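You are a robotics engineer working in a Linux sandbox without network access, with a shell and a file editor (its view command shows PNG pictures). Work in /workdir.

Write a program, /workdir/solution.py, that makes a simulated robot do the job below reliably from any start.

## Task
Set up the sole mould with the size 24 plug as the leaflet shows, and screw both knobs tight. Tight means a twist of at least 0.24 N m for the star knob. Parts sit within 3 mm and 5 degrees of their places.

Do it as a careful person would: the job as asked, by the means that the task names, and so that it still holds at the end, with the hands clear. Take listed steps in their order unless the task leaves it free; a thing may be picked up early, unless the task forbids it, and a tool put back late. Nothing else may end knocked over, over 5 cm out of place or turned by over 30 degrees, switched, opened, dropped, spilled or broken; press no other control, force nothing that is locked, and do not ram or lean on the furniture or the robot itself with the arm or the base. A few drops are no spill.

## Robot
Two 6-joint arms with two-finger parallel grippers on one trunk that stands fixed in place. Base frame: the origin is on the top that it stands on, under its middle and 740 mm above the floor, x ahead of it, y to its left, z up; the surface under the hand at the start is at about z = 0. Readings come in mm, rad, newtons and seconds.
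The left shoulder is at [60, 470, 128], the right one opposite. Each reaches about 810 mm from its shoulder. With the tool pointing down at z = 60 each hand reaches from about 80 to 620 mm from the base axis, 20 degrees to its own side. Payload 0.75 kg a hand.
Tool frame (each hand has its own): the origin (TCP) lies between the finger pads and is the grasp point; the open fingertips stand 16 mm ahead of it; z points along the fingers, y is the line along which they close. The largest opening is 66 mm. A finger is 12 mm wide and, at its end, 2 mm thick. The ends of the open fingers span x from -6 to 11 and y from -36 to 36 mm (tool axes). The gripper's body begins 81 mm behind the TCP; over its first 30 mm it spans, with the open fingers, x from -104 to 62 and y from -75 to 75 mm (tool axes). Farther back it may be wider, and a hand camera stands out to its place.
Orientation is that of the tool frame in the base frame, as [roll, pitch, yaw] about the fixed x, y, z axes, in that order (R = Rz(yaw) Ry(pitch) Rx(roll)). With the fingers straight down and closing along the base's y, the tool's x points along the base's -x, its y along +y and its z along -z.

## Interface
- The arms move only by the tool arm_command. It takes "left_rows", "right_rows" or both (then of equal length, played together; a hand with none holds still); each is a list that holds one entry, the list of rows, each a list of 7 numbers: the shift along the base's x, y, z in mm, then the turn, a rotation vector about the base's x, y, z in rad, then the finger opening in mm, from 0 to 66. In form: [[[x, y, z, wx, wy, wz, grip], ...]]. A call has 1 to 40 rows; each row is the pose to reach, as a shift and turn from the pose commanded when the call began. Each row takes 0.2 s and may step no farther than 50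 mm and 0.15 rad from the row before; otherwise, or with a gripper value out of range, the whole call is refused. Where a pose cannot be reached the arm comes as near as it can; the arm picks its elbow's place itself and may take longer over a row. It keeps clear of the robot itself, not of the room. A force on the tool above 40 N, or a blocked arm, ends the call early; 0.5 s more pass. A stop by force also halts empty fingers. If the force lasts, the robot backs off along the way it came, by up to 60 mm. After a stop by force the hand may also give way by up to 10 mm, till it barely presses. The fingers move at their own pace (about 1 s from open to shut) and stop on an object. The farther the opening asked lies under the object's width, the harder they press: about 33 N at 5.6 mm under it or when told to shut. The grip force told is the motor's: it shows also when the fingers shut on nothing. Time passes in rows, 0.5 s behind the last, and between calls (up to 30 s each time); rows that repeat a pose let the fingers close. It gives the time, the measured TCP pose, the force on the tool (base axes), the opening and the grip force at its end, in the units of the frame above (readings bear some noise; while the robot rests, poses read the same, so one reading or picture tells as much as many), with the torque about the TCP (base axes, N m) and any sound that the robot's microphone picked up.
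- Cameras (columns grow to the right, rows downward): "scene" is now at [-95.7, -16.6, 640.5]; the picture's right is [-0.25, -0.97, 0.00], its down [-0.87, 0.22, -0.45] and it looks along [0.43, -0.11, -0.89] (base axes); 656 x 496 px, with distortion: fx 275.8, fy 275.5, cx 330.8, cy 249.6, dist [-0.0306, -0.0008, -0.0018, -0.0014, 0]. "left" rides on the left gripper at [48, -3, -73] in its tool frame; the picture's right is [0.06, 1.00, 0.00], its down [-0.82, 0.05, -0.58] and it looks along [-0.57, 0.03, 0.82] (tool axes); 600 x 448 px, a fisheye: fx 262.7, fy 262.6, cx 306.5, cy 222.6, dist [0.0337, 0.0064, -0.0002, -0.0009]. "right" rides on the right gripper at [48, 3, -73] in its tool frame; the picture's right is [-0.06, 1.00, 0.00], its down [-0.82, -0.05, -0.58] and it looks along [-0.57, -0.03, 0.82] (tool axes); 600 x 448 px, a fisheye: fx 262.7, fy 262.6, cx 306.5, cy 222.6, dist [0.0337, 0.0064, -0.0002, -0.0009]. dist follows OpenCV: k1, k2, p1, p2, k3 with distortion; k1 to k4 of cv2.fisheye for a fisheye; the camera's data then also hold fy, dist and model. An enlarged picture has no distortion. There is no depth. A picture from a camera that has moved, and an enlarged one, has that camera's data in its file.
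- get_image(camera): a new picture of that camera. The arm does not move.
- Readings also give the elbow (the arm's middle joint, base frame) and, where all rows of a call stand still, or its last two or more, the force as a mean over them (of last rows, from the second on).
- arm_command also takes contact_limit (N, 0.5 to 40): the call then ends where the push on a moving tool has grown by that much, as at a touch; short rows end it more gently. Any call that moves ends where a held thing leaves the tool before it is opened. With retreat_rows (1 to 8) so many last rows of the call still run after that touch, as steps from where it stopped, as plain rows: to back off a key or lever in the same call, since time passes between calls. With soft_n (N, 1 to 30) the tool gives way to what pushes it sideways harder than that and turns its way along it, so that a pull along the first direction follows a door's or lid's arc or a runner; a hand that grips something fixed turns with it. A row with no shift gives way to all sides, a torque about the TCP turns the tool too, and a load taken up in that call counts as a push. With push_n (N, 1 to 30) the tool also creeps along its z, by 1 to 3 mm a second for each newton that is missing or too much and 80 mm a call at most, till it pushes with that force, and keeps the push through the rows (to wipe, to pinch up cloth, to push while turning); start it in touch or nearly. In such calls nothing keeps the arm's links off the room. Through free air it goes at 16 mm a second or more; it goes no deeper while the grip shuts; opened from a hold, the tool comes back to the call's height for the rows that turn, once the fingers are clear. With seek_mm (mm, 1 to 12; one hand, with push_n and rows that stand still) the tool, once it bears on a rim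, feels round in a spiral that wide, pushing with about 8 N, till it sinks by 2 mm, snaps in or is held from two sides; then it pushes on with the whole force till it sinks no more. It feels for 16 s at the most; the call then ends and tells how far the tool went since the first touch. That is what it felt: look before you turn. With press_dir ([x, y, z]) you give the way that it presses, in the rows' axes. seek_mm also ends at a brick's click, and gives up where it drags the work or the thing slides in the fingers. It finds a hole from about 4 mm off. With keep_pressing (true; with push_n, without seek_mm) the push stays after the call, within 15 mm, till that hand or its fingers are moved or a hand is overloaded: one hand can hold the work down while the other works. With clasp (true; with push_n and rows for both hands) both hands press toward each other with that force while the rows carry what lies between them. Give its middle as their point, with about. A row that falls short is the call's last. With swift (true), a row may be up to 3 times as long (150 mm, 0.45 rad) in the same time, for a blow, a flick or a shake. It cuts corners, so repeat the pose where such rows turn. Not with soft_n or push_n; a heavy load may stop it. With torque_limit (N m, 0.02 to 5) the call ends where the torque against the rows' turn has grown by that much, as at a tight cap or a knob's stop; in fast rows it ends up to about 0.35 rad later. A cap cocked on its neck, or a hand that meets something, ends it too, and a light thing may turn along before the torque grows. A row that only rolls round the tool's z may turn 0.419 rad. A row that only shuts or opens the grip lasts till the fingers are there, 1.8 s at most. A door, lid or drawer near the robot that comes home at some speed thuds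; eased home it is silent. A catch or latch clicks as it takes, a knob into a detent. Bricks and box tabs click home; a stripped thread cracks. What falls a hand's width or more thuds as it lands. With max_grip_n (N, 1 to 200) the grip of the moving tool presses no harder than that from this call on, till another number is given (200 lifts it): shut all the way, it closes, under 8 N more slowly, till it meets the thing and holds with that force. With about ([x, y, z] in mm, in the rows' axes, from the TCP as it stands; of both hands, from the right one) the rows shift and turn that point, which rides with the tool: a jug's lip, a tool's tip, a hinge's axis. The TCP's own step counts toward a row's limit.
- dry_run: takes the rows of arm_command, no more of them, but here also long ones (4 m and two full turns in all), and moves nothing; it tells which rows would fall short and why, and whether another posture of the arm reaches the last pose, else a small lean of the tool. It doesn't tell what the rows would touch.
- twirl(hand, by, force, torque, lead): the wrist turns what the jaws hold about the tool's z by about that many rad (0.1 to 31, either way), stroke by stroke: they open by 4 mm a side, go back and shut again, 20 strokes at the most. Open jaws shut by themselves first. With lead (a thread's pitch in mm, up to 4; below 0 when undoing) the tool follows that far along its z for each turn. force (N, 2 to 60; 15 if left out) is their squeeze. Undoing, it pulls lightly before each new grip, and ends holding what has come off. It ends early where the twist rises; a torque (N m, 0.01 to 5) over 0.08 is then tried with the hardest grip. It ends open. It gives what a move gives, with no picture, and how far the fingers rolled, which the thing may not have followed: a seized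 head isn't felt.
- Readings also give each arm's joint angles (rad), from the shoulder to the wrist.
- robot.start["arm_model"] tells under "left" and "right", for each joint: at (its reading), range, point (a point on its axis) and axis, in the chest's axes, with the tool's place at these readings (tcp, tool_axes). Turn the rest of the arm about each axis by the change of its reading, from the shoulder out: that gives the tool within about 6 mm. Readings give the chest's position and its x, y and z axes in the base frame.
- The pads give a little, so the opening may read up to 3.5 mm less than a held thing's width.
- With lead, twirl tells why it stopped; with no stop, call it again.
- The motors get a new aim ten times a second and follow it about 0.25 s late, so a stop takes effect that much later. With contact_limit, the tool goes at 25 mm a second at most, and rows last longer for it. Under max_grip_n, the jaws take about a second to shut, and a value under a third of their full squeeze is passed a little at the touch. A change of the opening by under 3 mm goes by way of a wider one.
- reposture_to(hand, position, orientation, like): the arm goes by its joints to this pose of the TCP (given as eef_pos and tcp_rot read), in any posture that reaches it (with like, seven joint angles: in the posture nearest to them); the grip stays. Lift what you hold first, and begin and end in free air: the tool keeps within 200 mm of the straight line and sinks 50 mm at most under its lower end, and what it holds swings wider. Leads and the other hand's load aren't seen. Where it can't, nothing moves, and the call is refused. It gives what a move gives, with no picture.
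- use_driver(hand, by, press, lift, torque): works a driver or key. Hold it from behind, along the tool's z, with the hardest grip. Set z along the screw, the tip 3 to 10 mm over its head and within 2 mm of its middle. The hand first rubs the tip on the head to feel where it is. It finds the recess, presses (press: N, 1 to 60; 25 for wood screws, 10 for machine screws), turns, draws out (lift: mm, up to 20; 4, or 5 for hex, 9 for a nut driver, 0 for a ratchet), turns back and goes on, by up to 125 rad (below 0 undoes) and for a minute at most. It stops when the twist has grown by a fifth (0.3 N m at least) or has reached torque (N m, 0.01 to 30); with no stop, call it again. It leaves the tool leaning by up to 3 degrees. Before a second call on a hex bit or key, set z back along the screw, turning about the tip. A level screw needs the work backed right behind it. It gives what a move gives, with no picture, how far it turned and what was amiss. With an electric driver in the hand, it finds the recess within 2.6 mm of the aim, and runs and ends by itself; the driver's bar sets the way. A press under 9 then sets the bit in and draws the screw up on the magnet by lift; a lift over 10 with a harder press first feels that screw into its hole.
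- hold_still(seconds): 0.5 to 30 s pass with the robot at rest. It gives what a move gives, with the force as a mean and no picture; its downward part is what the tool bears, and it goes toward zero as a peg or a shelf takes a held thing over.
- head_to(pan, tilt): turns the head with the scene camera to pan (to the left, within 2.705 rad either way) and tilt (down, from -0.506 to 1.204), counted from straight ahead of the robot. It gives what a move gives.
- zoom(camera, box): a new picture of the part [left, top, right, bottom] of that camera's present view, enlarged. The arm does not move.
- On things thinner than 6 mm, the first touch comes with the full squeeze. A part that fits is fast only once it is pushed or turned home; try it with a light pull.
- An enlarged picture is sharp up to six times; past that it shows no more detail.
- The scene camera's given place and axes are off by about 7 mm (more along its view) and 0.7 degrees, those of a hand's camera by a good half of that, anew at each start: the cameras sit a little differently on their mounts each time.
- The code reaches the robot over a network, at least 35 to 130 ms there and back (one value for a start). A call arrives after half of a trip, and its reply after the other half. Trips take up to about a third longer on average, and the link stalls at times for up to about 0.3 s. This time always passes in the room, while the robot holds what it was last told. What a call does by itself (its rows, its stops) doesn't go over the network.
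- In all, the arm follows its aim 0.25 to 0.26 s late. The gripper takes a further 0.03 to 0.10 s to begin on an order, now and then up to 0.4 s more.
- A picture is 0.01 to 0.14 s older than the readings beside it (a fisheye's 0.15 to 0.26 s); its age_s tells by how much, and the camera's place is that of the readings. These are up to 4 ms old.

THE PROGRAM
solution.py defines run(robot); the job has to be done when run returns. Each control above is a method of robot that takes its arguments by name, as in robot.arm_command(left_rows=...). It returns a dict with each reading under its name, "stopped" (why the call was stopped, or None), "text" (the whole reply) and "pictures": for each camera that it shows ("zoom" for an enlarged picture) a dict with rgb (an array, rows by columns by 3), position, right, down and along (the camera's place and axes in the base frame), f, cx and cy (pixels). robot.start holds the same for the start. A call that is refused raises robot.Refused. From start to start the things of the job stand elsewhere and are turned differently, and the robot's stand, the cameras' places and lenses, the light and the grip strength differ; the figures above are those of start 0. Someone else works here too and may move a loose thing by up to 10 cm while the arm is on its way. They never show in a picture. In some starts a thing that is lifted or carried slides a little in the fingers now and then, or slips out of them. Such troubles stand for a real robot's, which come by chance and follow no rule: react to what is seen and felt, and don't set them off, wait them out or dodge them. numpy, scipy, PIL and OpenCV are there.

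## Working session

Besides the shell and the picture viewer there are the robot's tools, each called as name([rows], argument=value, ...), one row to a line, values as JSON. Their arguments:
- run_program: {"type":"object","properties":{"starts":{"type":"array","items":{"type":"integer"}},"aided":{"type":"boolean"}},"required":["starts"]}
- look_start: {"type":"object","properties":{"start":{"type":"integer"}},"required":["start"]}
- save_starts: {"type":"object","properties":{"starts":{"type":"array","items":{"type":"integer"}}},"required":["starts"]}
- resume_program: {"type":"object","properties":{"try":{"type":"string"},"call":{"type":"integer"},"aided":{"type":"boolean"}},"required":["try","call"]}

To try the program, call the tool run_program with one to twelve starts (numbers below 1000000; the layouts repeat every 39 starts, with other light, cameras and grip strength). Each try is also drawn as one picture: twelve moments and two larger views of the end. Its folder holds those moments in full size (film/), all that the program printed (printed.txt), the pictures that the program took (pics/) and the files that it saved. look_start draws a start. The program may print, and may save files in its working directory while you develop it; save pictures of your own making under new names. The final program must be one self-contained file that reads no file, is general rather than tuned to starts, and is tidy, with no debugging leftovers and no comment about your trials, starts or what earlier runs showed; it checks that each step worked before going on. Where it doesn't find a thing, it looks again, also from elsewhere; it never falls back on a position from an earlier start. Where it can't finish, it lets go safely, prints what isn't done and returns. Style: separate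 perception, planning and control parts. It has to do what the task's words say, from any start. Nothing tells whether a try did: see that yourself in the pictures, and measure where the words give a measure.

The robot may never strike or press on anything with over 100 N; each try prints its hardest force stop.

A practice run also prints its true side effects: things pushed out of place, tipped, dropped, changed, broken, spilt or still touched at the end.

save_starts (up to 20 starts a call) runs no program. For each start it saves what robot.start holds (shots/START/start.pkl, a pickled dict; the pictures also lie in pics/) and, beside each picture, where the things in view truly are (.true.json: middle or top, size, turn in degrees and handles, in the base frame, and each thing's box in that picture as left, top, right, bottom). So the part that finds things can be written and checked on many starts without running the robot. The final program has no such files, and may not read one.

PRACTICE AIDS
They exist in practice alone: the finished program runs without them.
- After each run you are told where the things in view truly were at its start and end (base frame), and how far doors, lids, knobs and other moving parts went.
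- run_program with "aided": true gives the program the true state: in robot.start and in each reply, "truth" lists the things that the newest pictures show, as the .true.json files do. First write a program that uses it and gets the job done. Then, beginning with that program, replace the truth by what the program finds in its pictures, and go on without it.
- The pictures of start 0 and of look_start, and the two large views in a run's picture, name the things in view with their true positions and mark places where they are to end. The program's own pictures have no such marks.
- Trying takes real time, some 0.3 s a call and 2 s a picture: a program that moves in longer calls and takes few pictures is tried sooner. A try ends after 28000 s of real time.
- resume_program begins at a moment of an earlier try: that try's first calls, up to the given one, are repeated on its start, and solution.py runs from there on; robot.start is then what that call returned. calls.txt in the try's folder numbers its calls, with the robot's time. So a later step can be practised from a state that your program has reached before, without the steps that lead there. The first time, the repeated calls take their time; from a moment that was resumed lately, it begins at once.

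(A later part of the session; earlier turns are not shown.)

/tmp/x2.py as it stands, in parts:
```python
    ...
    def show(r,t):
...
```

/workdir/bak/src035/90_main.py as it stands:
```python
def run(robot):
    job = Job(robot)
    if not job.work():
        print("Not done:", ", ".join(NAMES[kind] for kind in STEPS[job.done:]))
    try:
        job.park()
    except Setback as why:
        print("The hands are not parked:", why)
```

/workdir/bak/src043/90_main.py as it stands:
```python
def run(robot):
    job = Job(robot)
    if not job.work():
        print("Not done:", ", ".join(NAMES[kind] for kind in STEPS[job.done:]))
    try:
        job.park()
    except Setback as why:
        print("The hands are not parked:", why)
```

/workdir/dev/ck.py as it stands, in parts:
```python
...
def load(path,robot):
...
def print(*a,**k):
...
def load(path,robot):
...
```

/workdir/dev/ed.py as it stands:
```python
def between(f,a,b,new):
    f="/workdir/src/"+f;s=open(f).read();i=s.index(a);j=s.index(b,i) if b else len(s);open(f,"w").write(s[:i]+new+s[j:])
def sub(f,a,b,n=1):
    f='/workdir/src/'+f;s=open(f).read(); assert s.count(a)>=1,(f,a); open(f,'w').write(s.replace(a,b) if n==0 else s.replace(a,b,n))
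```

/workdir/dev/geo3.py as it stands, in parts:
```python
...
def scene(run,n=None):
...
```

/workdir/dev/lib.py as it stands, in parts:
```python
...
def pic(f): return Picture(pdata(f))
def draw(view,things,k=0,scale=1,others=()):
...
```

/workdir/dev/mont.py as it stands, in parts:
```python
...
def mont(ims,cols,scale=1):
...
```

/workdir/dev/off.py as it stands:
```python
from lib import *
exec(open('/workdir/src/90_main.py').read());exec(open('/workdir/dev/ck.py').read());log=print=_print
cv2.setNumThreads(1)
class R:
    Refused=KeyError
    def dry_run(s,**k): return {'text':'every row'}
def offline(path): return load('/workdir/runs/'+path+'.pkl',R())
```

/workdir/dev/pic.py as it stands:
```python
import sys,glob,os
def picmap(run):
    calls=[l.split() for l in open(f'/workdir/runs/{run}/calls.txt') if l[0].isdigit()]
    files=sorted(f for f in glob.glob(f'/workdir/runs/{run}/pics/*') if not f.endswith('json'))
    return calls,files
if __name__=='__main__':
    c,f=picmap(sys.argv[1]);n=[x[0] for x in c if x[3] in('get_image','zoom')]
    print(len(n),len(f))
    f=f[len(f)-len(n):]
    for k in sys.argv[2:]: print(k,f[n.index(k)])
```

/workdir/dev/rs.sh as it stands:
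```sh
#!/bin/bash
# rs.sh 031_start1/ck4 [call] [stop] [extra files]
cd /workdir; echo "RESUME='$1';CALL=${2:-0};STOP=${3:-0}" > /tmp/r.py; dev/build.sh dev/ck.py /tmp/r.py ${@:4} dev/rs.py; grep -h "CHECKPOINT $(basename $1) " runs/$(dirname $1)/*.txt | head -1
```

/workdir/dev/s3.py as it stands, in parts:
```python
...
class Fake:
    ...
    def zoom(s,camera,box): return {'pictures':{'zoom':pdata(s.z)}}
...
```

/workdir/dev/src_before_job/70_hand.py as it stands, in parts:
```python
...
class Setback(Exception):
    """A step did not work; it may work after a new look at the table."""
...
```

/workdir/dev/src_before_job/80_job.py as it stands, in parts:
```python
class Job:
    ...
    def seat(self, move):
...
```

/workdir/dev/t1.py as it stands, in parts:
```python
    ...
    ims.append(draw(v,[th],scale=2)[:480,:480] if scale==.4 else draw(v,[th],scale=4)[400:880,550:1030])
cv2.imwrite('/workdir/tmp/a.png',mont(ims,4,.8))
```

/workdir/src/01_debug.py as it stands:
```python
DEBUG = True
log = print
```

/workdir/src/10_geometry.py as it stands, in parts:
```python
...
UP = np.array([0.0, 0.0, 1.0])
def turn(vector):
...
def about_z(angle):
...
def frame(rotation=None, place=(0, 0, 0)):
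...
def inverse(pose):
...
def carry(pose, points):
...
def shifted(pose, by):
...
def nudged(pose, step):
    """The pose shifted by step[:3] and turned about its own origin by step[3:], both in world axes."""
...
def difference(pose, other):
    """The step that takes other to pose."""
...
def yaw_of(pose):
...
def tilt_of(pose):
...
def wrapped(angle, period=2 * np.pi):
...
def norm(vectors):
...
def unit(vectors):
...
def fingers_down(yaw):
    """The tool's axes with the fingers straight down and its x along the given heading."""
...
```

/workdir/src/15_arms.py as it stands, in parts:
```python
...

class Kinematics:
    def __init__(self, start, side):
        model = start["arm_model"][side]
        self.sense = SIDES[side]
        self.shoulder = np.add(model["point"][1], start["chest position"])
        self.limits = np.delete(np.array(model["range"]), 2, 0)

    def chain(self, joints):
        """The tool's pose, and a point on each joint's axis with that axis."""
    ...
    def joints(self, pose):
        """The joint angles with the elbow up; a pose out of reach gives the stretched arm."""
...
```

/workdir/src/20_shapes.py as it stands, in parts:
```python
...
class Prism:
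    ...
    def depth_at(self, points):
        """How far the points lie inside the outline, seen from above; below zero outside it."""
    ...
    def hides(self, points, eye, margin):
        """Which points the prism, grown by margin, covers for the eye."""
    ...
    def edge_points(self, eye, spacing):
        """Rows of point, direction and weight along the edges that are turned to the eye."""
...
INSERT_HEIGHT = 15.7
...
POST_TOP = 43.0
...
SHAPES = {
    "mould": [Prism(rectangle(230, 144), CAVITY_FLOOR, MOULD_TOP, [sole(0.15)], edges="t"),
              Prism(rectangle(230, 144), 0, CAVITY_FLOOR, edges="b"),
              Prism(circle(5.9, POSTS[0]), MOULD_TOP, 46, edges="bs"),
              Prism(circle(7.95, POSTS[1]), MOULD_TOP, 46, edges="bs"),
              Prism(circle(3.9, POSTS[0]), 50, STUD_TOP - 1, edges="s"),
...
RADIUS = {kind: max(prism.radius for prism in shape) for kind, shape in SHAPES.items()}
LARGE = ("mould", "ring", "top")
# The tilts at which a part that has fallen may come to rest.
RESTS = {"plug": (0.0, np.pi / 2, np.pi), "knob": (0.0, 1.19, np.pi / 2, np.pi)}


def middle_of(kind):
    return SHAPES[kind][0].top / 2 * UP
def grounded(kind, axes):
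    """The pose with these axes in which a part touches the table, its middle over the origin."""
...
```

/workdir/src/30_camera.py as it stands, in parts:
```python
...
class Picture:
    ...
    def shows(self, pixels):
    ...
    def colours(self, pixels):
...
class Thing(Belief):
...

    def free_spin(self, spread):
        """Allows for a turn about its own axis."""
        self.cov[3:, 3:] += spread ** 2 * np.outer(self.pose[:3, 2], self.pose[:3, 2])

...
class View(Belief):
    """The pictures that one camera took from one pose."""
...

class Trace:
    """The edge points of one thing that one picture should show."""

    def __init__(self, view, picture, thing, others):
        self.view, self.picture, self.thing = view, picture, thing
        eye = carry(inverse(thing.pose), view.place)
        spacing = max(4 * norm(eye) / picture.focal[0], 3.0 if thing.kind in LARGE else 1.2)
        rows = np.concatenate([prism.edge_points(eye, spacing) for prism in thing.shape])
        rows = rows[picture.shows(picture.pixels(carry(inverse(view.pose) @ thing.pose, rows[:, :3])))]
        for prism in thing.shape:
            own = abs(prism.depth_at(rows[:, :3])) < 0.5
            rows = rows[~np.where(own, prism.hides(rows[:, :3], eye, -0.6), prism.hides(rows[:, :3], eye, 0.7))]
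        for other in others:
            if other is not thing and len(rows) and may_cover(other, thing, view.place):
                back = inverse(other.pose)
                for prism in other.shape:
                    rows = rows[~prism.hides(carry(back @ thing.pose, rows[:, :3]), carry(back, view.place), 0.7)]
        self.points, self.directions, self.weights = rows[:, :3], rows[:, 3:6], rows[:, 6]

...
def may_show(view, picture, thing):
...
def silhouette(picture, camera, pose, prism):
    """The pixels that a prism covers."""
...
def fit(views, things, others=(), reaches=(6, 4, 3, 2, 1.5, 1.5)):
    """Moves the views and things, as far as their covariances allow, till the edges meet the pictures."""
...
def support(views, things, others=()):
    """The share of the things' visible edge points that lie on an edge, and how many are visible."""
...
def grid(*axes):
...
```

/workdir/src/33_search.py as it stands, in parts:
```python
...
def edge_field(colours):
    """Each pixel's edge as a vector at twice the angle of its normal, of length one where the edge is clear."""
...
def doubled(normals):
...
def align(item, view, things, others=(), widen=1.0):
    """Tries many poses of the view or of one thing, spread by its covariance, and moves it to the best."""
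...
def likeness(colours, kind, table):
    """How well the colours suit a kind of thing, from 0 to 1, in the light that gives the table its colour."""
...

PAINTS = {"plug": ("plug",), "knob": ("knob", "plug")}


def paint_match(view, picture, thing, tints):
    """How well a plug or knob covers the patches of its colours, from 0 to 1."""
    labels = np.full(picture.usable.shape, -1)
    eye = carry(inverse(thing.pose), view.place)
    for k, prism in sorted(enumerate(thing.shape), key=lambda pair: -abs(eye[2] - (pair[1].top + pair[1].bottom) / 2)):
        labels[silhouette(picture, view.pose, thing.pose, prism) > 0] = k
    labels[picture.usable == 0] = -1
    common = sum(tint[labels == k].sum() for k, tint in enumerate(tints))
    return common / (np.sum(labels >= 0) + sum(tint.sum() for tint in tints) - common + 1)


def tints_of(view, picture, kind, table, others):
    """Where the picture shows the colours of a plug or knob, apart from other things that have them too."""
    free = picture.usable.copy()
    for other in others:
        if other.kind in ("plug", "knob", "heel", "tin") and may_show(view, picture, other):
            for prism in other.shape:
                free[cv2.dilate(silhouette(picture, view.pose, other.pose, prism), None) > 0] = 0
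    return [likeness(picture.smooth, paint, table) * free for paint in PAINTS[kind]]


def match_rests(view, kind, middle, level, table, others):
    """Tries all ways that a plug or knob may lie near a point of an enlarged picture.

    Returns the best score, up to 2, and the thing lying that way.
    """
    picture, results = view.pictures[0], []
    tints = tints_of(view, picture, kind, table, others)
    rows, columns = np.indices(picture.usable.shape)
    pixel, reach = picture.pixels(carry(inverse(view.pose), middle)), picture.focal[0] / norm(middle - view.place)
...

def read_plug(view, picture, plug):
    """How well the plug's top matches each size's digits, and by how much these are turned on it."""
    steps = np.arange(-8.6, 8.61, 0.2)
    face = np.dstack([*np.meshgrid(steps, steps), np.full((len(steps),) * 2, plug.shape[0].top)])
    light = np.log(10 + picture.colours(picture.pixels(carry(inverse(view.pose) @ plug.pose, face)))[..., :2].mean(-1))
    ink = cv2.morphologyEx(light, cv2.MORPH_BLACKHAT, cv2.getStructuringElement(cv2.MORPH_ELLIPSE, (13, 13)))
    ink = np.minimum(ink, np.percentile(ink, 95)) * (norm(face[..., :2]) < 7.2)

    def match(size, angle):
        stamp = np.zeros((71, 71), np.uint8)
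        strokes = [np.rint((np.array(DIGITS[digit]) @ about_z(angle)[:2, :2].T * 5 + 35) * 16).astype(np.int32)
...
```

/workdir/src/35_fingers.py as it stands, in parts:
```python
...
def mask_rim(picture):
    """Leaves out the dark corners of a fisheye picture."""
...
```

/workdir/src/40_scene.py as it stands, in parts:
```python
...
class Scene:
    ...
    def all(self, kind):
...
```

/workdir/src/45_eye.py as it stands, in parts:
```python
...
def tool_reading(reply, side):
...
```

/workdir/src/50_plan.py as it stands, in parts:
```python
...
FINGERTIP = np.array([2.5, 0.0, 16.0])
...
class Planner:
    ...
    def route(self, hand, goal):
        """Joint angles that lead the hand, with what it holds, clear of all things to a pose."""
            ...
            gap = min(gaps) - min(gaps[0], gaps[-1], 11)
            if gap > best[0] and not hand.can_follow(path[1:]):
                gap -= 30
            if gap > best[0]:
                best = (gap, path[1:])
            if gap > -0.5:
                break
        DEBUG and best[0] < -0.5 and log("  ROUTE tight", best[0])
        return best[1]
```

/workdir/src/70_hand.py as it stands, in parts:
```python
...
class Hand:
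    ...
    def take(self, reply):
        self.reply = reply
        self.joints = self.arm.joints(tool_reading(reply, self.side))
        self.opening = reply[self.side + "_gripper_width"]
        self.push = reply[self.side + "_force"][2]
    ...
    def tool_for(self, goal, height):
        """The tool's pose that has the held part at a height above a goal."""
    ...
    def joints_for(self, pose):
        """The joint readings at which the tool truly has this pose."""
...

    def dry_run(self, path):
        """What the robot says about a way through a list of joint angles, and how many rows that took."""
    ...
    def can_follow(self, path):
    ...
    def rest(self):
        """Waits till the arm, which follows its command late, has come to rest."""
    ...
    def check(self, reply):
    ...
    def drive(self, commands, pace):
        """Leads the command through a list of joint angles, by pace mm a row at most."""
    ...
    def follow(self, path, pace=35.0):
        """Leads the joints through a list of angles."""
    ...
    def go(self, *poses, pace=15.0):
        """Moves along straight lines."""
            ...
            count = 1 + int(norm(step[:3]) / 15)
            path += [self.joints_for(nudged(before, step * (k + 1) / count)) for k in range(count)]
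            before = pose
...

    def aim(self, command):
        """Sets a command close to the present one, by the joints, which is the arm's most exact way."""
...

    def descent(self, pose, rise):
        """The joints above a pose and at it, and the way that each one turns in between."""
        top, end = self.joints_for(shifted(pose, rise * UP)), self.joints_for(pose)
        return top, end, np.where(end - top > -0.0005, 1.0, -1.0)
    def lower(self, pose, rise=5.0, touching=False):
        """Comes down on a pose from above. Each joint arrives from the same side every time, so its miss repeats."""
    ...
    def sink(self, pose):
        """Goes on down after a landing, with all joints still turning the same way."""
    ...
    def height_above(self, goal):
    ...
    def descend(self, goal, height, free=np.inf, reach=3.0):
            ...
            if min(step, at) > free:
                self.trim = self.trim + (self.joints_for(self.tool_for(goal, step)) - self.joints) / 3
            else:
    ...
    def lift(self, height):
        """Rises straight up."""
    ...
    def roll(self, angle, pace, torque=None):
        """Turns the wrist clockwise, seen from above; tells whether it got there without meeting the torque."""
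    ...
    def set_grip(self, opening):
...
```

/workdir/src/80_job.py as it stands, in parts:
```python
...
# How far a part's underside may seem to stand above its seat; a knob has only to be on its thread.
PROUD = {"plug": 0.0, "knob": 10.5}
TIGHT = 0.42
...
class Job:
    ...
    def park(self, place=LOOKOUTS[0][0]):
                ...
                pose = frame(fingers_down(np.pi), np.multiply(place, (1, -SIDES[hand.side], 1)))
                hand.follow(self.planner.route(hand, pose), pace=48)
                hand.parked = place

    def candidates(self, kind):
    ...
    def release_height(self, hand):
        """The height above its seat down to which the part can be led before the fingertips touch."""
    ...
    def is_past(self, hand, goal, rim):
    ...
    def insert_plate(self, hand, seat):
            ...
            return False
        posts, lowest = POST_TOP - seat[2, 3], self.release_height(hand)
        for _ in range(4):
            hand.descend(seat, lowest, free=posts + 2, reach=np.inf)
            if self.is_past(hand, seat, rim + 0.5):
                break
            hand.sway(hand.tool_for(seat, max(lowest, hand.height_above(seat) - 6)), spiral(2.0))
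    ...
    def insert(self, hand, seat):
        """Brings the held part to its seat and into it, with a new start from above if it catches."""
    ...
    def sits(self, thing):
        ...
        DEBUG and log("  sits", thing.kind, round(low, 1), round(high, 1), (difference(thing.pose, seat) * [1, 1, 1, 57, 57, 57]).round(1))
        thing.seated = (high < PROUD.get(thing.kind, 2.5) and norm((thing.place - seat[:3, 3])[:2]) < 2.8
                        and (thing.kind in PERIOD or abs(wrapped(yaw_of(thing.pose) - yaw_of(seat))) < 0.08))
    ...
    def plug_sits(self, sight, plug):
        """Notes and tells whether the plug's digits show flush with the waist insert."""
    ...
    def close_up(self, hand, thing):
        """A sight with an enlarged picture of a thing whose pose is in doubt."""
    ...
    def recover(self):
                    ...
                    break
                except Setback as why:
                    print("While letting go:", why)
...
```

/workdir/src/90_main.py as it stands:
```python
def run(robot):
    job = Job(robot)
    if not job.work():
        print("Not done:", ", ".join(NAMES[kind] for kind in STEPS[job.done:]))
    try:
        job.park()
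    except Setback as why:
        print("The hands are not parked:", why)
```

View /tmp/b.png

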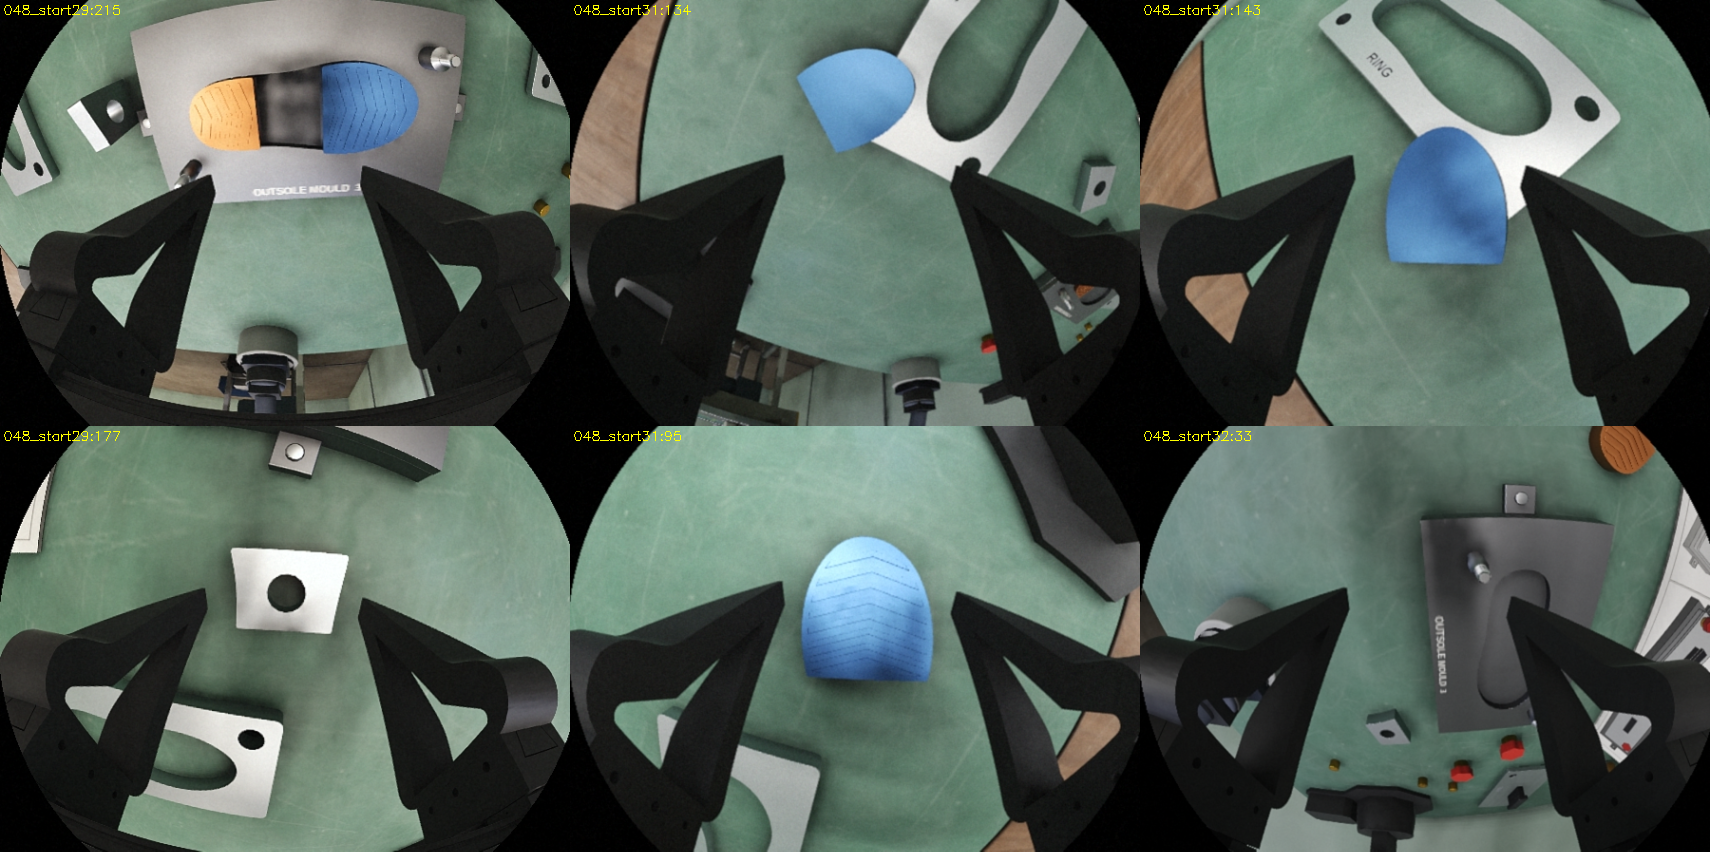

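```bash
cd /workdir; cp -r src bak/src048; python3 - <<'E'
import sys;sys.path.insert(0,'dev')
from ed import *
sub('15_arms.py','''class Kinematics:''','''def wound_like(joints, reference):
    """The angles that give the same pose with the wrist wound as near as can be to a reference."""
    flipped = joints * (1, 1, 1, 1, -1, 1) + (0, 0, 0, np.pi, 0, np.pi)
    return reference + min((wrapped(option - reference) for option in (joints, flipped)), key=norm)


class Kinematics:''')
sub('70_hand.py','''        self.joints = self.arm.joints(tool_reading(reply, self.side))
''','''        self.joints = wound_like(self.arm.joints(tool_reading(reply, self.side)),
                                 np.delete(reply[self.side + "_joint angles"], 2))
''')
sub('70_hand.py','''    def dry_run(self, path):''','''    def joints_near(self, pose):
        """The joint readings for a pose close by: in the present posture, and short of the joints' ends."""
        return np.clip(wound_like(self.joints_for(pose), self.joints), *(self.arm.limits + (0.06, -0.06)).T)

    def dry_run(self, path):''')
sub('70_hand.py','path += [self.joints_for(nudged(','path += [self.joints_near(nudged(')
sub('70_hand.py','top, end = self.joints_for(shifted(pose, rise * UP)), self.joints_for(pose)','top, end = self.joints_near(shifted(pose, rise * UP)), self.joints_near(pose)')
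sub('70_hand.py','(self.joints_for(self.tool_for(goal, step)) - self.joints) / 3','(self.joints_near(self.tool_for(goal, step)) - self.joints) / 3')
between('70_hand.py','    def aim(self, command):','    def descent(','''    def reposture(self, command):
        """Goes by the joints, which is the arm's most exact way."""
        pose = self.arm.pose(command)
        self.check(self.robot.reposture_to(
            hand=self.side, position=pose[:3, 3].tolist(), like=np.insert(command, 2, 0).tolist(),
            orientation=Rotation.from_matrix(pose[:3, :3]).as_euler("xyz").tolist()))
        self.command = command

    def aim(self, command):
        """Sets a command close to the present one."""
        try:
            self.reposture(command)
        except self.robot.Refused:
            self.drive([command], 15.0)
        self.rest()

''')
sub('50_plan.py','''            if gap > best[0] and not hand.can_follow(path[1:]):
                gap -= 30
            if gap > best[0]:
                best = (gap, path[1:])
            if gap > -0.5:
                break
        DEBUG and best[0] < -0.5 and log("  ROUTE tight", best[0])
''','''            if gap > best[0] and hand.can_follow(path[1:]):
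                best = (gap, path[1:])
            if best[0] > -0.5:
                break
        DEBUG and best[0] < -0.5 and log("  ROUTE tight", best[0])
        if best[1] is None:
            raise Setback(f"the {hand.side} arm finds no way")
''')
sub('80_job.py','''                hand.follow(self.planner.route(hand, pose), pace=48)
                hand.parked = place
''','''                try:
                    path = self.planner.route(hand, pose)
                except Setback:
                    hand.lift(max(5.0, 200 - hand.pose[2, 3]))
                    hand.reposture(hand.joints_for(pose))
                else:
                    hand.follow(path, pace=48)
                hand.parked = place
''')
sub('80_job.py','''PROUD = {"plug": 0.0, "knob": 10.5}''','''PROUD = {"knob": 10.5}''')
sub('80_job.py','''thing.seated = (high < PROUD.get(thing.kind, 2.5) and''','''thing.seated = (-3 < low and high < PROUD.get(thing.kind, 2.5) and tilt_of(thing.pose) < 0.3 and''')
sub('90_main.py','except Setback as why','except (Setback, robot.Refused) as why')
E
python3 - <<'E'
import json,glob,cv2
for f in sorted(glob.glob('/workdir/runs/048_start29/pics/*zoom.png'))[:40:6]:
    j=json.load(open(f.replace('.png','.json')));print(f[-12:],cv2.imread(f).shape,j['f'],j['cx'],j['cy'])
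E
for s in 22 23 26; do grep -n "sits top" runs/048_start$s/log.txt | head -1; done; awk '$1>=660 && $1<=690' runs/048_start22/log.txt | grep -v "settle\|held" | cut -c1-130; grep -h "rim 3.1\|rim 8.4" runs/048_*/log.txt | cut -c1-100
```

```text
009_zoom.png (502, 656, 3) 1465.1 825.1 406.2
018_zoom.png (502, 656, 3) 1934.6 -297.0 26.3
028_zoom.png (600, 600, 3) 439.6 298.5 368.5
229_zoom.png (502, 656, 3) 1936.0 -291.6 28.9
236_zoom.png (502, 656, 3) 1207.1 220.8 310.1
285_zoom.png (502, 656, 3) 1936.0 -291.6 28.9
291_zoom.png (502, 656, 3) 1954.3 917.2 295.6
419: 687   sits top -1.0 3.5 [-0.6  1.5  1.3 -1.2  0.1 -0.1]
288: 462   sits top -0.9 3.5 [ 0.3 -6.1  1.3  0.7  0.9  0.5]
319: 498   sits top -1.4 3.8 [ 0.2 -1.8  1.2  1.2  0.4  0.3]
 661     descend 11.3 [-0.5  0.6 11.1  0.1 -0.1 -0.1] -3.4
 663     descend 5.4 [-0.6  0.7  6.3 -0.   0.2  0.4] -3.2
 665     descend -0.5 [ 0.   0.5  0.4 -0.   0.1  0.3] 2.9
 666     TRUE top p [365. -69.  59.] mine-true [ 5.8 -4.3 -0. ] yaw -90.0 -90.6
 666   rim 3.1 low -0.5 high 2.7 [-0.2  2.3  1.1 -0.6  0.4 -0.2] 2.9
 669     descend -0.5 [-0.3  1.4  1.2  0.2  0.  -0.3] 4.9
 670     TRUE top p [364. -71.  59.] mine-true [ 6.3 -3.6 -0.1] yaw -90.0 -90.6
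 670   rim 3.1 low -0.4 high 2.3 [-0.6  1.1  1.  -0.6  0.2 -0.2] 4.9
 673     descend -0.5 [-0.2  1.5  0.9  0.2  0.2 -0. ] 2.2
 675     descend -0.5 [-0.2  1.5  0.9  0.2  0.2 -0. ] 3.6
 677     descend -0.5 [-0.2  1.6  0.9  0.2  0.1 -0. ] 4.3
 678     TRUE top p [365. -70.  59.] mine-true [ 5.5 -3.7  0.1] yaw -90.0 -90.5
 678   rim 3.1 low -0.5 high 2.9 [-0.4  1.9  1.2 -0.8  0.3 -0.2] 4.3
 681     descend -0.5 [-0.2  2.5  1.1  0.3  0.  -0. ] 5.8
 682     TRUE top p [365. -70.  59.] mine-true [ 5.7 -3.1  0.3] yaw -90.0 -90.5
 682   rim 3.1 low -0.9 high 3.7 [-0.3  2.5  1.4 -1.   0.6 -0.2] 5.8
 683   down [-0.4  3.2  1.5  0.2  0.1  0.1] 0.3
 687   inspect top 0.88 [-0.1 -1.7  1.3 -1.2  0.1 -0.2]
 687   sits top -1.0 3.5 [-0.6  1.5  1.3 -1.2  0.1 -0.1]
 687 Setback: the top plate does not sit in its place
 457   rim 8.4 low 3.9 high 6.3 [ 0.2 -0.1  5.1  0.5 -0.2  0.3] -3.5
 532   rim 3.1 low 0.2 high 0.6 [ 0.1 -0.   0.4 -0.   0.1 -0.1] 3.5
 597   rim 8.4 low 4.7 high 5.4 [-0.6 -0.1  5.1  0.2 -0.1 -0. ] -3.5
 666   rim 3.1 low -0.5 high 2.7 [-0.2  2.3  1.1 -0.6  0.4 -0.2] 2.9
 670   rim 3.1 low -0.4 high 2.3 [-0.6  1.1  1.  -0.6  0.2 -0.2] 4.9
 678   rim 3.1 low -0.5 high 2.9 [-0.4  1.9  1.2 -0.8  0.3 -0.2] 4.3
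 682   rim 3.1 low -0.9 high 3.7 [-0.3  2.5  1.4 -1.   0.6 -0.2] 5.8
 357   rim 8.4 low 0.5 high 10.5 [ 0.4 -0.1  5.5  2.3 -0.8  0.3] -1.8
 360   rim 8.4 low 0.9 high 3.3 [-0.4  0.4  2.1  0.2  0.8 -0.1] -4.2
 433   rim 3.1 low -0.3 high 2.6 [-0.7 -1.2  1.2  0.6  0.3  0.4] 2.5
 441   rim 3.1 low -1.2 high 4.6 [-0.6 -3.6  1.7  1.3  0.6  0.5] 2.8
 449   rim 3.1 low -1.8 high 6.0 [-0.2 -4.7  2.1  1.8  0.7  1. ] 6.8
 457   rim 3.1 low -2.4 high 7.2 [-0.2 -5.6  2.4  2.1  1.   1.3] 12.7
 472   rim 8.4 low 3.1 high 5.9 [ 0.4  0.3  4.5  0.7  0.2 -0. ] -4.0
 543   rim 3.1 low -0.2 high 1.7 [ 0.2 -0.4  0.7  0.4  0.2  0.2] 2.7
 403   rim 8.4 low 2.2 high 6.2 [-0.  -0.1  4.2  1.   0.2  0.3] -2.8
 469   rim 3.1 low -0.4 high 2.9 [ 0.3 -2.5  1.2  0.8  0.3  0.5] -0.7
 477   rim 3.1 low -0.5 high 2.9 [-0.1 -2.3  1.2  0.8  0.2  0.2] 6.0
 485   rim 3.1 low -0.7 high 3.3 [-0.1 -2.5  1.3  1.   0.2  0.5] 2.9
 493   rim 3.1 low -0.9 high 3.9 [-0.2 -3.   1.5  1.1  0.3  0.6] 5.1
 391   rim 8.4 low 1.4 high 6.2 [-0.2 -0.4  3.8  1.3  0.1  0.1] -3.3
 462   rim 3.1 low -0.2 high 1.8 [-0.1 -1.   0.8  0.5  0.1  0.2] 4.5
 433   rim 8.4 low 15.0 high 19.8 [ 0.2 -0.8 17.4  0.6 -1.4 -0. ] 4.5
 437   rim 8.4 low 3.8 high 5.3 [ 0.4 -0.6  4.6 -0.3  0.2  0. ] -3.7
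 511   rim 3.1 low 0.4 high 0.6 [ 0.  -0.3  0.5  0.   0.  -0.2] 1.7
 378   rim 8.4 low 4.1 high 6.2 [ 0.2 -0.4  5.1  0.5  0.1  0.1] -2.4
 447   rim 3.1 low 0.0 high 0.5 [-0.1  1.5  0.2 -0.  -0.1 -0.1] 0.8
 367   rim 8.4 low 13.1 high 21.7 [ 0.3 -1.  17.4  1.  -2.6  0.1] 6.6
 377   rim 8.4 low 7.0 high 9.5 [ 0.1 -0.2  8.2  0.7 -0.   0.1] -4.3
 380   rim 8.4 low 1.8 high 3.1 [-0.   0.7  2.4  0.2  0.4 -0.1] -4.3
 449   rim 3.1 low 0.3 high 0.5 [ 0.2  0.2  0.4 -0.  -0.   0. ] 3.3
```

```bash
cd /workdir; python3 - <<'E'
import sys;sys.path.insert(0,'dev')
from ed import *
sub('80_job.py','''        posts, lowest = POST_TOP - seat[2, 3], self.release_height(hand)
''','''        posts, lowest = POST_TOP - seat[2, 3], self.release_height(hand)
''')
sub('80_job.py','''            if self.is_past(hand, seat, rim + 0.5):
                break''','''            if hand.height_above(seat) < 1.5 or self.is_past(hand, seat, rim + 0.5):
                break''')
E
cat > /tmp/x.py <<'E'
def exp(j):
    plug=[p for p in j.scene.all('plug') if p.seated][0]
    hand=min(j.hands,key=lambda h:norm(h.pose[:3,3]-plug.place))
    log(hand.side,hand.pose[:3,3],plug.place,np.degrees(yaw_of(plug.pose)))
    for opening,depth,angle in ((9,3,0.15),(9,6,0.15),(5,4,-0.15),(9,9,-0.15),(0,5,0.15)):
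        axes=fingers_down(yaw_of(hand.pose))
        tool=frame(axes,carry(plug.pose,15.4*UP)-axes@FINGERTIP)
        hand.set_grip(40)
        hand.go(shifted(tool,25*UP))
        y0=yaw_of(plug.pose)
        j.plug_sits(j.close_up(hand,plug),plug)
        log('  before',np.degrees(yaw_of(plug.pose)))
        y0=yaw_of(plug.pose)
        tool=frame(axes,carry(plug.pose,15.4*UP)-axes@FINGERTIP)
        hand.set_grip(opening)
        hand.lower(shifted(tool,4*UP));hand.lower(shifted(tool,4*UP))
        p0=hand.push
        log('  above',difference(hand.pose,tool)[:3],hand.opening,hand.push)
        hand.sink(shifted(tool,-depth*UP))
        log('  on',difference(hand.pose,tool)[:3],hand.push-p0)
        a=yaw_of(hand.pose)
        hand.roll(-angle,0.03);hand.rest()
        log('  rolled',np.degrees(yaw_of(hand.pose)-a),difference(hand.pose,tool)[:3],hand.twist)
        hand.lift(25);hand.set_grip(40)
        j.plug_sits(j.close_up(hand,plug),plug)
        log('RESULT',opening,depth,np.degrees(angle),np.degrees(yaw_of(plug.pose)-y0))
Job.work=exp
Job.park=lambda j:None
E
dev/rs.sh 048_start23/ck4 0 0 /tmp/x.py
```

```text
 286 CHECKPOINT ck4 286 333.4 real 473
```

resume_program(try="048_start23", call=286, aided=true)

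```text
start 23: the program ran to its end; ended at 451 s after 115 calls; force stops 0; side effects: none; picture: runs/049_start23/film.png
truly, at the start (base frame, mm): heel insert middle [50.0, 268.0, 8.0], turned -42.0 degrees; waist insert middle [147.0, -78.0, 8.0], turned 66.0 degrees; toe insert middle [107.0, 104.0, 8.0], turned 171.0 degrees; size plug middle [114.0, -155.0, 8.0], turned 46.0 degrees; ring plate middle [403.0, 276.0, 7.0], turned -168.0 degrees; top plate middle [405.0, -364.0, 22.0], turned 172.0 degrees; star knob middle [302.0, -471.0, 14.0], turned 71.0 degrees; star knob middle [191.0, -323.0, 14.0], turned -139.0 degrees; mould leaflet middle [544.0, -58.0, 133.0], turned -82.0 degrees; size plug middle [205.0, -380.0, 8.0], turned -90.0 degrees; size plug middle [260.0, -410.0, 8.0], turned -90.0 degrees
truly, at the end (base frame, mm): heel insert middle [315.0, -15.0, 26.0], turned -91.0 degrees; waist insert middle [314.0, -58.0, 26.0], turned -90.0 degrees; toe insert middle [315.0, -115.0, 26.0], turned -90.0 degrees; size plug middle [314.0, -58.0, 26.0], turned -91.0 degrees; ring plate middle [403.0, 276.0, 7.0], turned -168.0 degrees; top plate middle [405.0, -364.0, 22.0], turned 172.0 degrees; star knob middle [302.0, -471.0, 14.0], turned 71.0 degrees; star knob middle [191.0, -323.0, 14.0], turned -139.0 degrees; mould leaflet middle [544.0, -58.0, 133.0], turned -82.0 degrees; size plug middle [205.0, -380.0, 8.0], turned -90.0 degrees; size plug middle [260.0, -410.0, 8.0], turned -90.0 degrees
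```

```bash
cd /workdir; grep -v "settle\|{23" runs/049_start23/log.txt | cut -c1-150
```

```text
 286 right [304.48 -57.17 100.  ] [307.09 -57.95  17.8 ] -96.512387430907
 291   before -96.68432709196361
 300   above [-0.97 -0.81  1.38] 8.8 0.6
 302   on [0.35 1.49 0.56] 9.3
 304   rolled 8.346439370139576 [0.49 1.92 0.59] -0.003428174243646324
 309   refind waist 0.88 [ 0.9  2.3 -0.  -0.   0.   0.3]
 309 RESULT 9 3 8.594366926962348 6.16191341913971
 314   before -90.55750919201812
 323   above [-0.03  0.32  3.8 ] 9.6 2.0
 325   on [0.63 0.95 0.16] 10.3
 327   rolled 8.284543982451732 [0.76 0.95 0.09] -0.033489500169288415
 332 RESULT 9 6 8.594366926962348 3.731132730430509
 337   before -86.77303662225775
 346   above [0.7  0.38 5.12] 5.2 2.0
 348   on [0.84 1.19 0.66] 10.5
 350   rolled -8.250298288606311 [0.7  1.51 0.62] 0.01885685503010323
 355 RESULT 5 4 -8.594366926962348 -5.048763426429407
 360   before -91.93375243279397
 369   above [0.34 0.25 4.09] 8.5 1.2
 371   on [0.57 1.2  0.33] 16.2
 373   rolled -8.477966605952124 [0.92 1.56 0.24] 0.022536857349427057
 378 RESULT 9 9 -8.594366926962348 -1.501815401200546
 383   before -93.39443367384787
 392   above [1.72 0.08 6.32] 0.0 1.8
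 394   on [1.92 1.09 0.08] 12.0
 396   rolled 8.159272625567809 [2.09 0.95 0.12] -0.032672326744184174
 401 RESULT 0 5 8.594366926962348 2.56231173503458
```

```bash
cd /workdir; python3 - <<'E'
import sys;sys.path.insert(0,'dev')
from ed import *
# ---------- shapes
sub('20_shapes.py','''LARGE = ("mould", "ring", "top")
# The tilts at which a part that has fallen may come to rest.
''','''LARGE = ("mould", "ring", "top")
INSERTS = ("heel", "toe", "waist")
# Turns an insert over about its length, which leaves its outline nearly the same.
FLIP = frame(np.diag([1.0, -1.0, -1.0]), INSERT_HEIGHT * UP)
# The tilts at which a round part that has fallen may come to rest.
''')
# ---------- camera
sub('30_camera.py','''class Trace:
    """The edge points of one thing that one picture should show."""
''','''def own_edges(shape, eye, spacing):
    """Rows of point, direction and weight along those edges of a shape that it does not hide itself."""
    rows = np.concatenate([prism.edge_points(eye, spacing) for prism in shape])
    for prism in shape:
        own = abs(prism.depth_at(rows[:, :3])) < 0.5
        rows = rows[~np.where(own, prism.hides(rows[:, :3], eye, -0.6), prism.hides(rows[:, :3], eye, 0.7))]
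    return rows


class Trace:
    """The edge points of one thing that one picture should show."""
''')
between('30_camera.py','''        rows = np.concatenate([prism.edge_points(eye, spacing) for prism in thing.shape])
        rows = rows[picture.shows''','''        for other in others:''','''        rows = own_edges(thing.shape, eye, spacing)
        rows = rows[picture.shows(picture.pixels(carry(inverse(view.pose) @ thing.pose, rows[:, :3])))]
''')
sub('30_camera.py','''    def free_spin(self''','''    def put_to_rest(self):
        """Notes which way an insert lies, and lays it exactly on the table if it seems to rest there."""
        tilt, axes = tilt_of(self.pose), self.pose[:3, :3]
        self.rest = round(tilt / (np.pi / 2)) * np.pi / 2
        axes = turn((self.rest - tilt) * unit(np.cross(UP, axes[:, 2]))) @ axes
        pose = shifted(grounded(self.kind, axes), self.middle * (1, 1, 0))
        self.aloft = abs(self.rest - tilt) > 0.09 or norm(carry(pose, middle_of(self.kind)) - self.middle) > 3
        if not self.aloft:
            self.pose = pose

    def free_spin(self''')
# ---------- search
sub('33_search.py','''PAINTS = {"plug": ("plug",), "knob": ("knob", "plug")}
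''','''PAINTS = {"plug": ("plug",), "knob": ("knob", "plug"), "heel": ("heel",), "toe": ("toe",), "waist": ("metal",)}
WARM = ("plug", "knob", "heel", "tin")
''')
sub('33_search.py','"""How well a plug or knob covers the patches','"""How well a small part covers the patches')
between('33_search.py','def tints_of(','def match_rests','''def tints_of(view, picture, kind, table, others):
    """Where the picture shows the colours of a small part, apart from other things that have them too."""
    free = picture.usable.copy()
    for other in others:
        if other.kind in (WARM if kind in WARM else LARGE * (kind == "waist")) and may_show(view, picture, other):
            for prism in other.shape:
                free[cv2.dilate(silhouette(picture, view.pose, other.pose, prism), None) > 0] = 0
    return [likeness(picture.smooth, paint, table) * free for paint in PAINTS[kind]]


''')
sub('33_search.py','''def read_plug(''','''def attitudes(view, kind, middle, tint):
    """Rough poses of an insert near a point of an enlarged picture, in any attitude but for FLIP; the best first."""
    picture, ray, back = view.pictures[0], unit(middle - view.place), inverse(view.pose)
    depth = carry(back, middle)[2]
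    scale = 24 * depth / (RADIUS[kind] * picture.focal[0])
    layers = cv2.resize(np.dstack([picture.smooth, 100 * tint, picture.usable]).astype(np.float32), None, None,
                        scale, scale, cv2.INTER_AREA)
    field = cv2.GaussianBlur(edge_field(layers[..., :4]) * layers[..., 4:], (0, 0), 1.3)
    shifts = grid(*[np.arange(-20, 21, 2.0)] * 2)
    spins = Rotation.from_rotvec(np.outer(np.arange(30) * np.pi / 15, ray)).as_matrix()
    results = []
    for k in range(100):
        height = (k + 0.5) / 100
        toward = about_z(2.4 * k) @ (np.sqrt(1 - height ** 2), 0, height)
        rows = own_edges(SHAPES[kind], middle_of(kind) + norm(middle - view.place) * toward, 3.5)
        for axes in spins @ Rotation.align_vectors([-ray], [toward])[0].as_matrix():
            pose = frame(axes, middle - axes @ middle_of(kind))
            pixels, ahead = (picture.pixels(carry(back @ pose, rows[:, :3] + step * rows[:, 3:6])) for step in (0, 0.1))
            wanted = -doubled(unit(ahead - pixels)) * rows[:, 6:] / rows[:, 6].sum()
            at = ((pixels + 0.5) * scale - 0.5 + shifts[:, None]).astype(np.float32)
            scores = cv2.remap(field, at, None, cv2.INTER_LINEAR).reshape(len(shifts), -1) @ wanted.ravel()
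            shift = view.pose[:3, :2] @ shifts[scores.argmax()] * depth / (scale * picture.focal[0])
            results.append((scores.max(), shifted(pose, shift)))
    return [pose for _, pose in sorted(results, key=lambda result: -result[0])]


def match_attitudes(view, kind, middle, table, others):
    """Tries all ways that an insert may lie near a point of an enlarged picture.

    Returns the share of edges met, and the thing lying that way, with its top turned to the camera.
    """
    picture, ray, tried, results = view.pictures[0], unit(middle - view.place), [], []
    tints = tints_of(view, picture, kind, table, others)
    for pose in attitudes(view, kind, middle, tints[0]):
        if all(norm(difference(pose, other) * (1, 1, 1, 30, 30, 30)) > 12 for other in tried):
            tried.append(pose)
            thing = Thing(kind, pose, (2, 2, 2, 0.12, 0.12, 0.12))
            thing.cov[:3, :3] += 8 ** 2 * np.outer(ray, ray)
            align(thing, view, [thing])
            fit([view], [thing], reaches=(5, 4, 3, 2, 1.5, 1.5))
            share = support([view], [thing])[0]
            results.append((share + paint_match(view, picture, thing, tints) / 2, share, thing))
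        if len(tried) == 20:
            break
    DEBUG and log("  attitudes", kind, [(round(float(a), 2), round(float(b), 2), round(float(tilt_of(t.pose)), 1)) for a, b, t in sorted(results, key=lambda r: -r[0])[:6]])
    return max(results, key=lambda result: result[0])[1:]


def read_plug(''')
E
cat > dev/t12.py <<'E'
from off import *
from pic import picmap
import time
def pf(run,k):
    c,f=picmap(run);n=[x[0] for x in c if x[3] in('get_image','zoom')];f=f[len(f)-len(n):]
    return f[n.index(str(k))]
j=offline('048_start32/ck1') if 0 else None
print(pf('048_start32',62),pf('048_start31',116))
E
cd dev; python3 t12.py; cd ..; sed -n '/^11[6-9] /p;/^12[0-9] /p' runs/048_start31/calls.txt | tr '\n' ' '; grep -E "^ *(11[6-9]|12[0-9]) " runs/048_start31/log.txt | cut -c1-60
```

```text
/workdir/runs/048_start32/pics/075_zoom.png /workdir/runs/048_start31/pics/137_scene.png
116 131.0 s get_image 117 133.0 s zoom 118 136.5 s zoom 119 140.2 s zoom 120 143.7 s zoom 121 146.0 s zoom 122 146.2 s zoom 123 146.7 s zoom 124 147.1 s zoom 125 147.5 s zoom 126 147.9 s zoom 127 148.1 s zoom 128 149.2 s zoom 129 150.2 s zoom  117 ring 1.36 [0.89 0.59]
 118 top 1.43 [0.89 0.8 ]
 119 toe 0.94 [0.23]
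 120 waist 1.53 [0.88]
 121 knob 1.5 [0.94]
 122 knob 1.43 [0.96]
 123 plug 1.44 [0.93]
 123 {23: (0.77, -8.7), 24: (0.96, -13.6), 25: (0.74, -16.2)
 124 plug 1.43 [0.93]
 124 {23: (0.89, -89.3), 24: (0.74, -86.7), 25: (0.96, -90.9
 125 plug 1.44 [0.94]
 125 {23: (0.97, -91.5), 24: (0.77, -97.6), 25: (0.89, -93.2
 126 tin 0.96 [0.67]
 129 aloft toe [(0.58, np.float64(0.57), array([ 356., -126.
```

```bash
cd /workdir/dev; export OMP_NUM_THREADS=1; cat > t12.py <<'E'
from off import *
from pic import picmap
import time
def pf(run,k):
    c,f=picmap(run);n=[x[0] for x in c if x[3] in('get_image','zoom')];f=f[len(f)-len(n):]
    return f[n.index(str(k))]
def face(view,p,t):
    steps=np.arange(-40,40,0.25)
    f=np.dstack([*np.meshgrid(steps,steps),np.full((len(steps),)*2,INSERT_HEIGHT)])
    return p.colours(p.pixels(carry(inverse(view.pose)@t.pose,f))).astype(np.uint8)[:,:,::-1]
if __name__=='__main__':
  ims=[];fs=[]
  for run,k,kind,px,d in (('048_start29',215,'waist',(110,120),170),('048_start31',134,'toe',(303,105),170),('048_start31',143,'toe',(322,212),130),('048_start31',95,'toe',(312,195),125),('048_start29',177,'waist',(305,175),130),('048_start32',40,'heel',(305,180),130),('048_start29',215,'heel',(238,122),150),('048_start29',215,'toe',(388,112),150)):
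    p=pic(pf(run,k));mask_rim(p);v=View([p],p.reported)
    u=(np.array(px)-p.centre)/p.focal;a=norm(u);m=carry(v.pose,d*np.r_[np.sin(a)*unit(u),np.cos(a)])
    t0=time.time();s,t=match_attitudes(v,kind,m,np.array([105,140,120.]),[]);print(run,k,kind,round(s,2),t.middle,np.degrees(tilt_of(t.pose)),time.time()-t0)
    im=draw(v,[t],scale=2);ims.append(im[max(0,2*px[1]-200):,max(0,2*px[0]-200):][:400,:400]);fs.append(cv2.resize(face(v,p,t),(400,400)))
  cv2.imwrite('/tmp/a.png',mont(ims+fs,4))
E
python3 t12.py
```

```text
Traceback (most recent call last):
  File "/workdir/dev/t12.py", line 16, in <module>
    t0=time.time();s,t=match_attitudes(v,kind,m,np.array([105,140,120.]),[]);print(run,k,kind,round(s,2),t.middle,np.degrees(tilt_of(t.pose)),time.time()-t0)
                       ~~~~~~~~~~~~~~~^^^^^^^^^^^^^^^^^^^^^^^^^^^^^^^^^^^^^^
  File "/workdir/src/33_search.py", line 212, in match_attitudes
    for pose in attitudes(view, kind, middle, tints[0]):
                ~~~~~~~~~^^^^^^^^^^^^^^^^^^^^^^^^^^^^^^
  File "/workdir/src/33_search.py", line 184, in attitudes
    layers = cv2.resize(np.dstack([picture.smooth, 100 * tint, picture.usable]).astype(np.float32), None, None,
cv2.error: OpenCV(4.12.0) /io/opencv/modules/imgproc/src/resize.cpp:4045: error: (-215:Assertion failed) func != 0 && cn <= 4 in function 'resize'
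```

View /tmp/a.png

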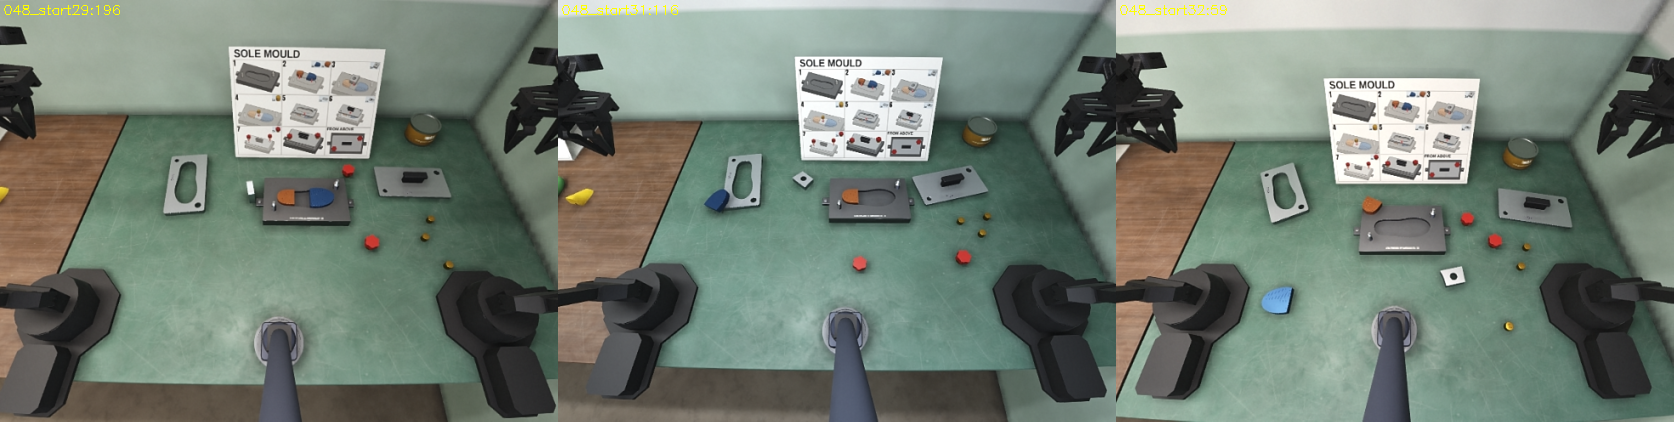

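```bash
cd /workdir/dev; export OMP_NUM_THREADS=1; python3 - <<'E'
from ed import *
sub('33_search.py','''    layers = cv2.resize(np.dstack([picture.smooth, 100 * tint, picture.usable]).astype(np.float32), None, None,
                        scale, scale, cv2.INTER_AREA)
    field = cv2.GaussianBlur(edge_field(layers[..., :4]) * layers[..., 4:], (0, 0), 1.3)
''','''    colours, usable = (cv2.resize(layers.astype(np.float32), None, None, scale, scale, cv2.INTER_AREA)
                       for layers in (np.dstack([picture.smooth, 100 * tint]), picture.usable))
    field = cv2.GaussianBlur(edge_field(colours) * usable[..., None], (0, 0), 1.3)
''')
E
python3 t12.py
```

```text
  attitudes waist [(0.59, 0.59, 2.4), (0.56, 0.56, 0.8), (0.56, 0.56, 2.4), (0.55, 0.55, 2.4), (0.53, 0.52, 2.4), (0.52, 0.51, 0.8)]
048_start29 215 waist 0.59 [373.6   84.2   81.23] 136.37273397769263 4.149415969848633
  attitudes toe [(1.39, 0.93, 0.2), (1.38, 0.92, 0.2), (1.37, 0.92, 0.2), (1.35, 0.9, 0.2), (1.32, 0.86, 0.1), (1.16, 0.72, 0.7)]
048_start31 134 toe 0.93 [362.67 368.03  25.34] 12.534707443792552 3.7008423805236816
  attitudes toe [(1.34, 0.86, 0.3), (1.32, 0.84, 0.3), (1.31, 0.83, 0.3), (1.3, 0.82, 0.3), (1.25, 0.77, 0.4), (1.23, 0.77, 0.4)]
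048_start31 143 toe 0.86 [359.31 371.85  25.39] 17.745178655509616 3.8189921379089355
  attitudes toe [(1.47, 0.99, 0.0), (1.47, 0.99, 0.0), (1.47, 0.99, 0.1), (1.29, 0.81, 0.4), (1.26, 0.78, 0.4), (1.12, 0.71, 0.6)]
048_start31 95 toe 0.99 [238.69 348.95  15.44] 1.614929279799187 3.757333278656006
  attitudes waist [(1.03, 0.97, 0.1), (1.03, 0.97, 0.1), (1.02, 0.97, 0.1), (1.02, 0.97, 0.1), (1.02, 0.96, 0.1), (0.86, 0.85, 1.6)]
048_start29 177 waist 0.97 [354.01 126.86   0.67] 5.043692017131526 4.0744969844818115
  attitudes heel [(1.2, 0.82, 0.5), (1.19, 0.81, 0.5), (1.18, 0.79, 0.3), (1.16, 0.77, 0.6), (0.94, 0.61, 1.3), (0.94, 0.62, 1.3)]
048_start32 40 heel 0.82 [349.43 149.76   5.06] 28.92533490523061 3.685434579849243
  attitudes heel [(0.9, 0.7, 0.4), (0.9, 0.69, 0.6), (0.87, 0.66, 0.6), (0.82, 0.6, 0.7), (0.81, 0.59, 0.6), (0.81, 0.77, 1.6)]
048_start29 215 heel 0.7 [362.31  -9.15  38.95] 21.39065260216249 3.8340208530426025
  attitudes toe [(1.13, 0.68, 0.9), (0.98, 0.58, 0.9), (0.8, 0.8, 1.3), (0.69, 0.6, 1.6), (0.68, 0.68, 1.6), (0.68, 0.56, 1.6)]
048_start29 215 toe 0.68 [363.35 -95.53  30.58] 53.42897341019565 3.9469306468963623
```

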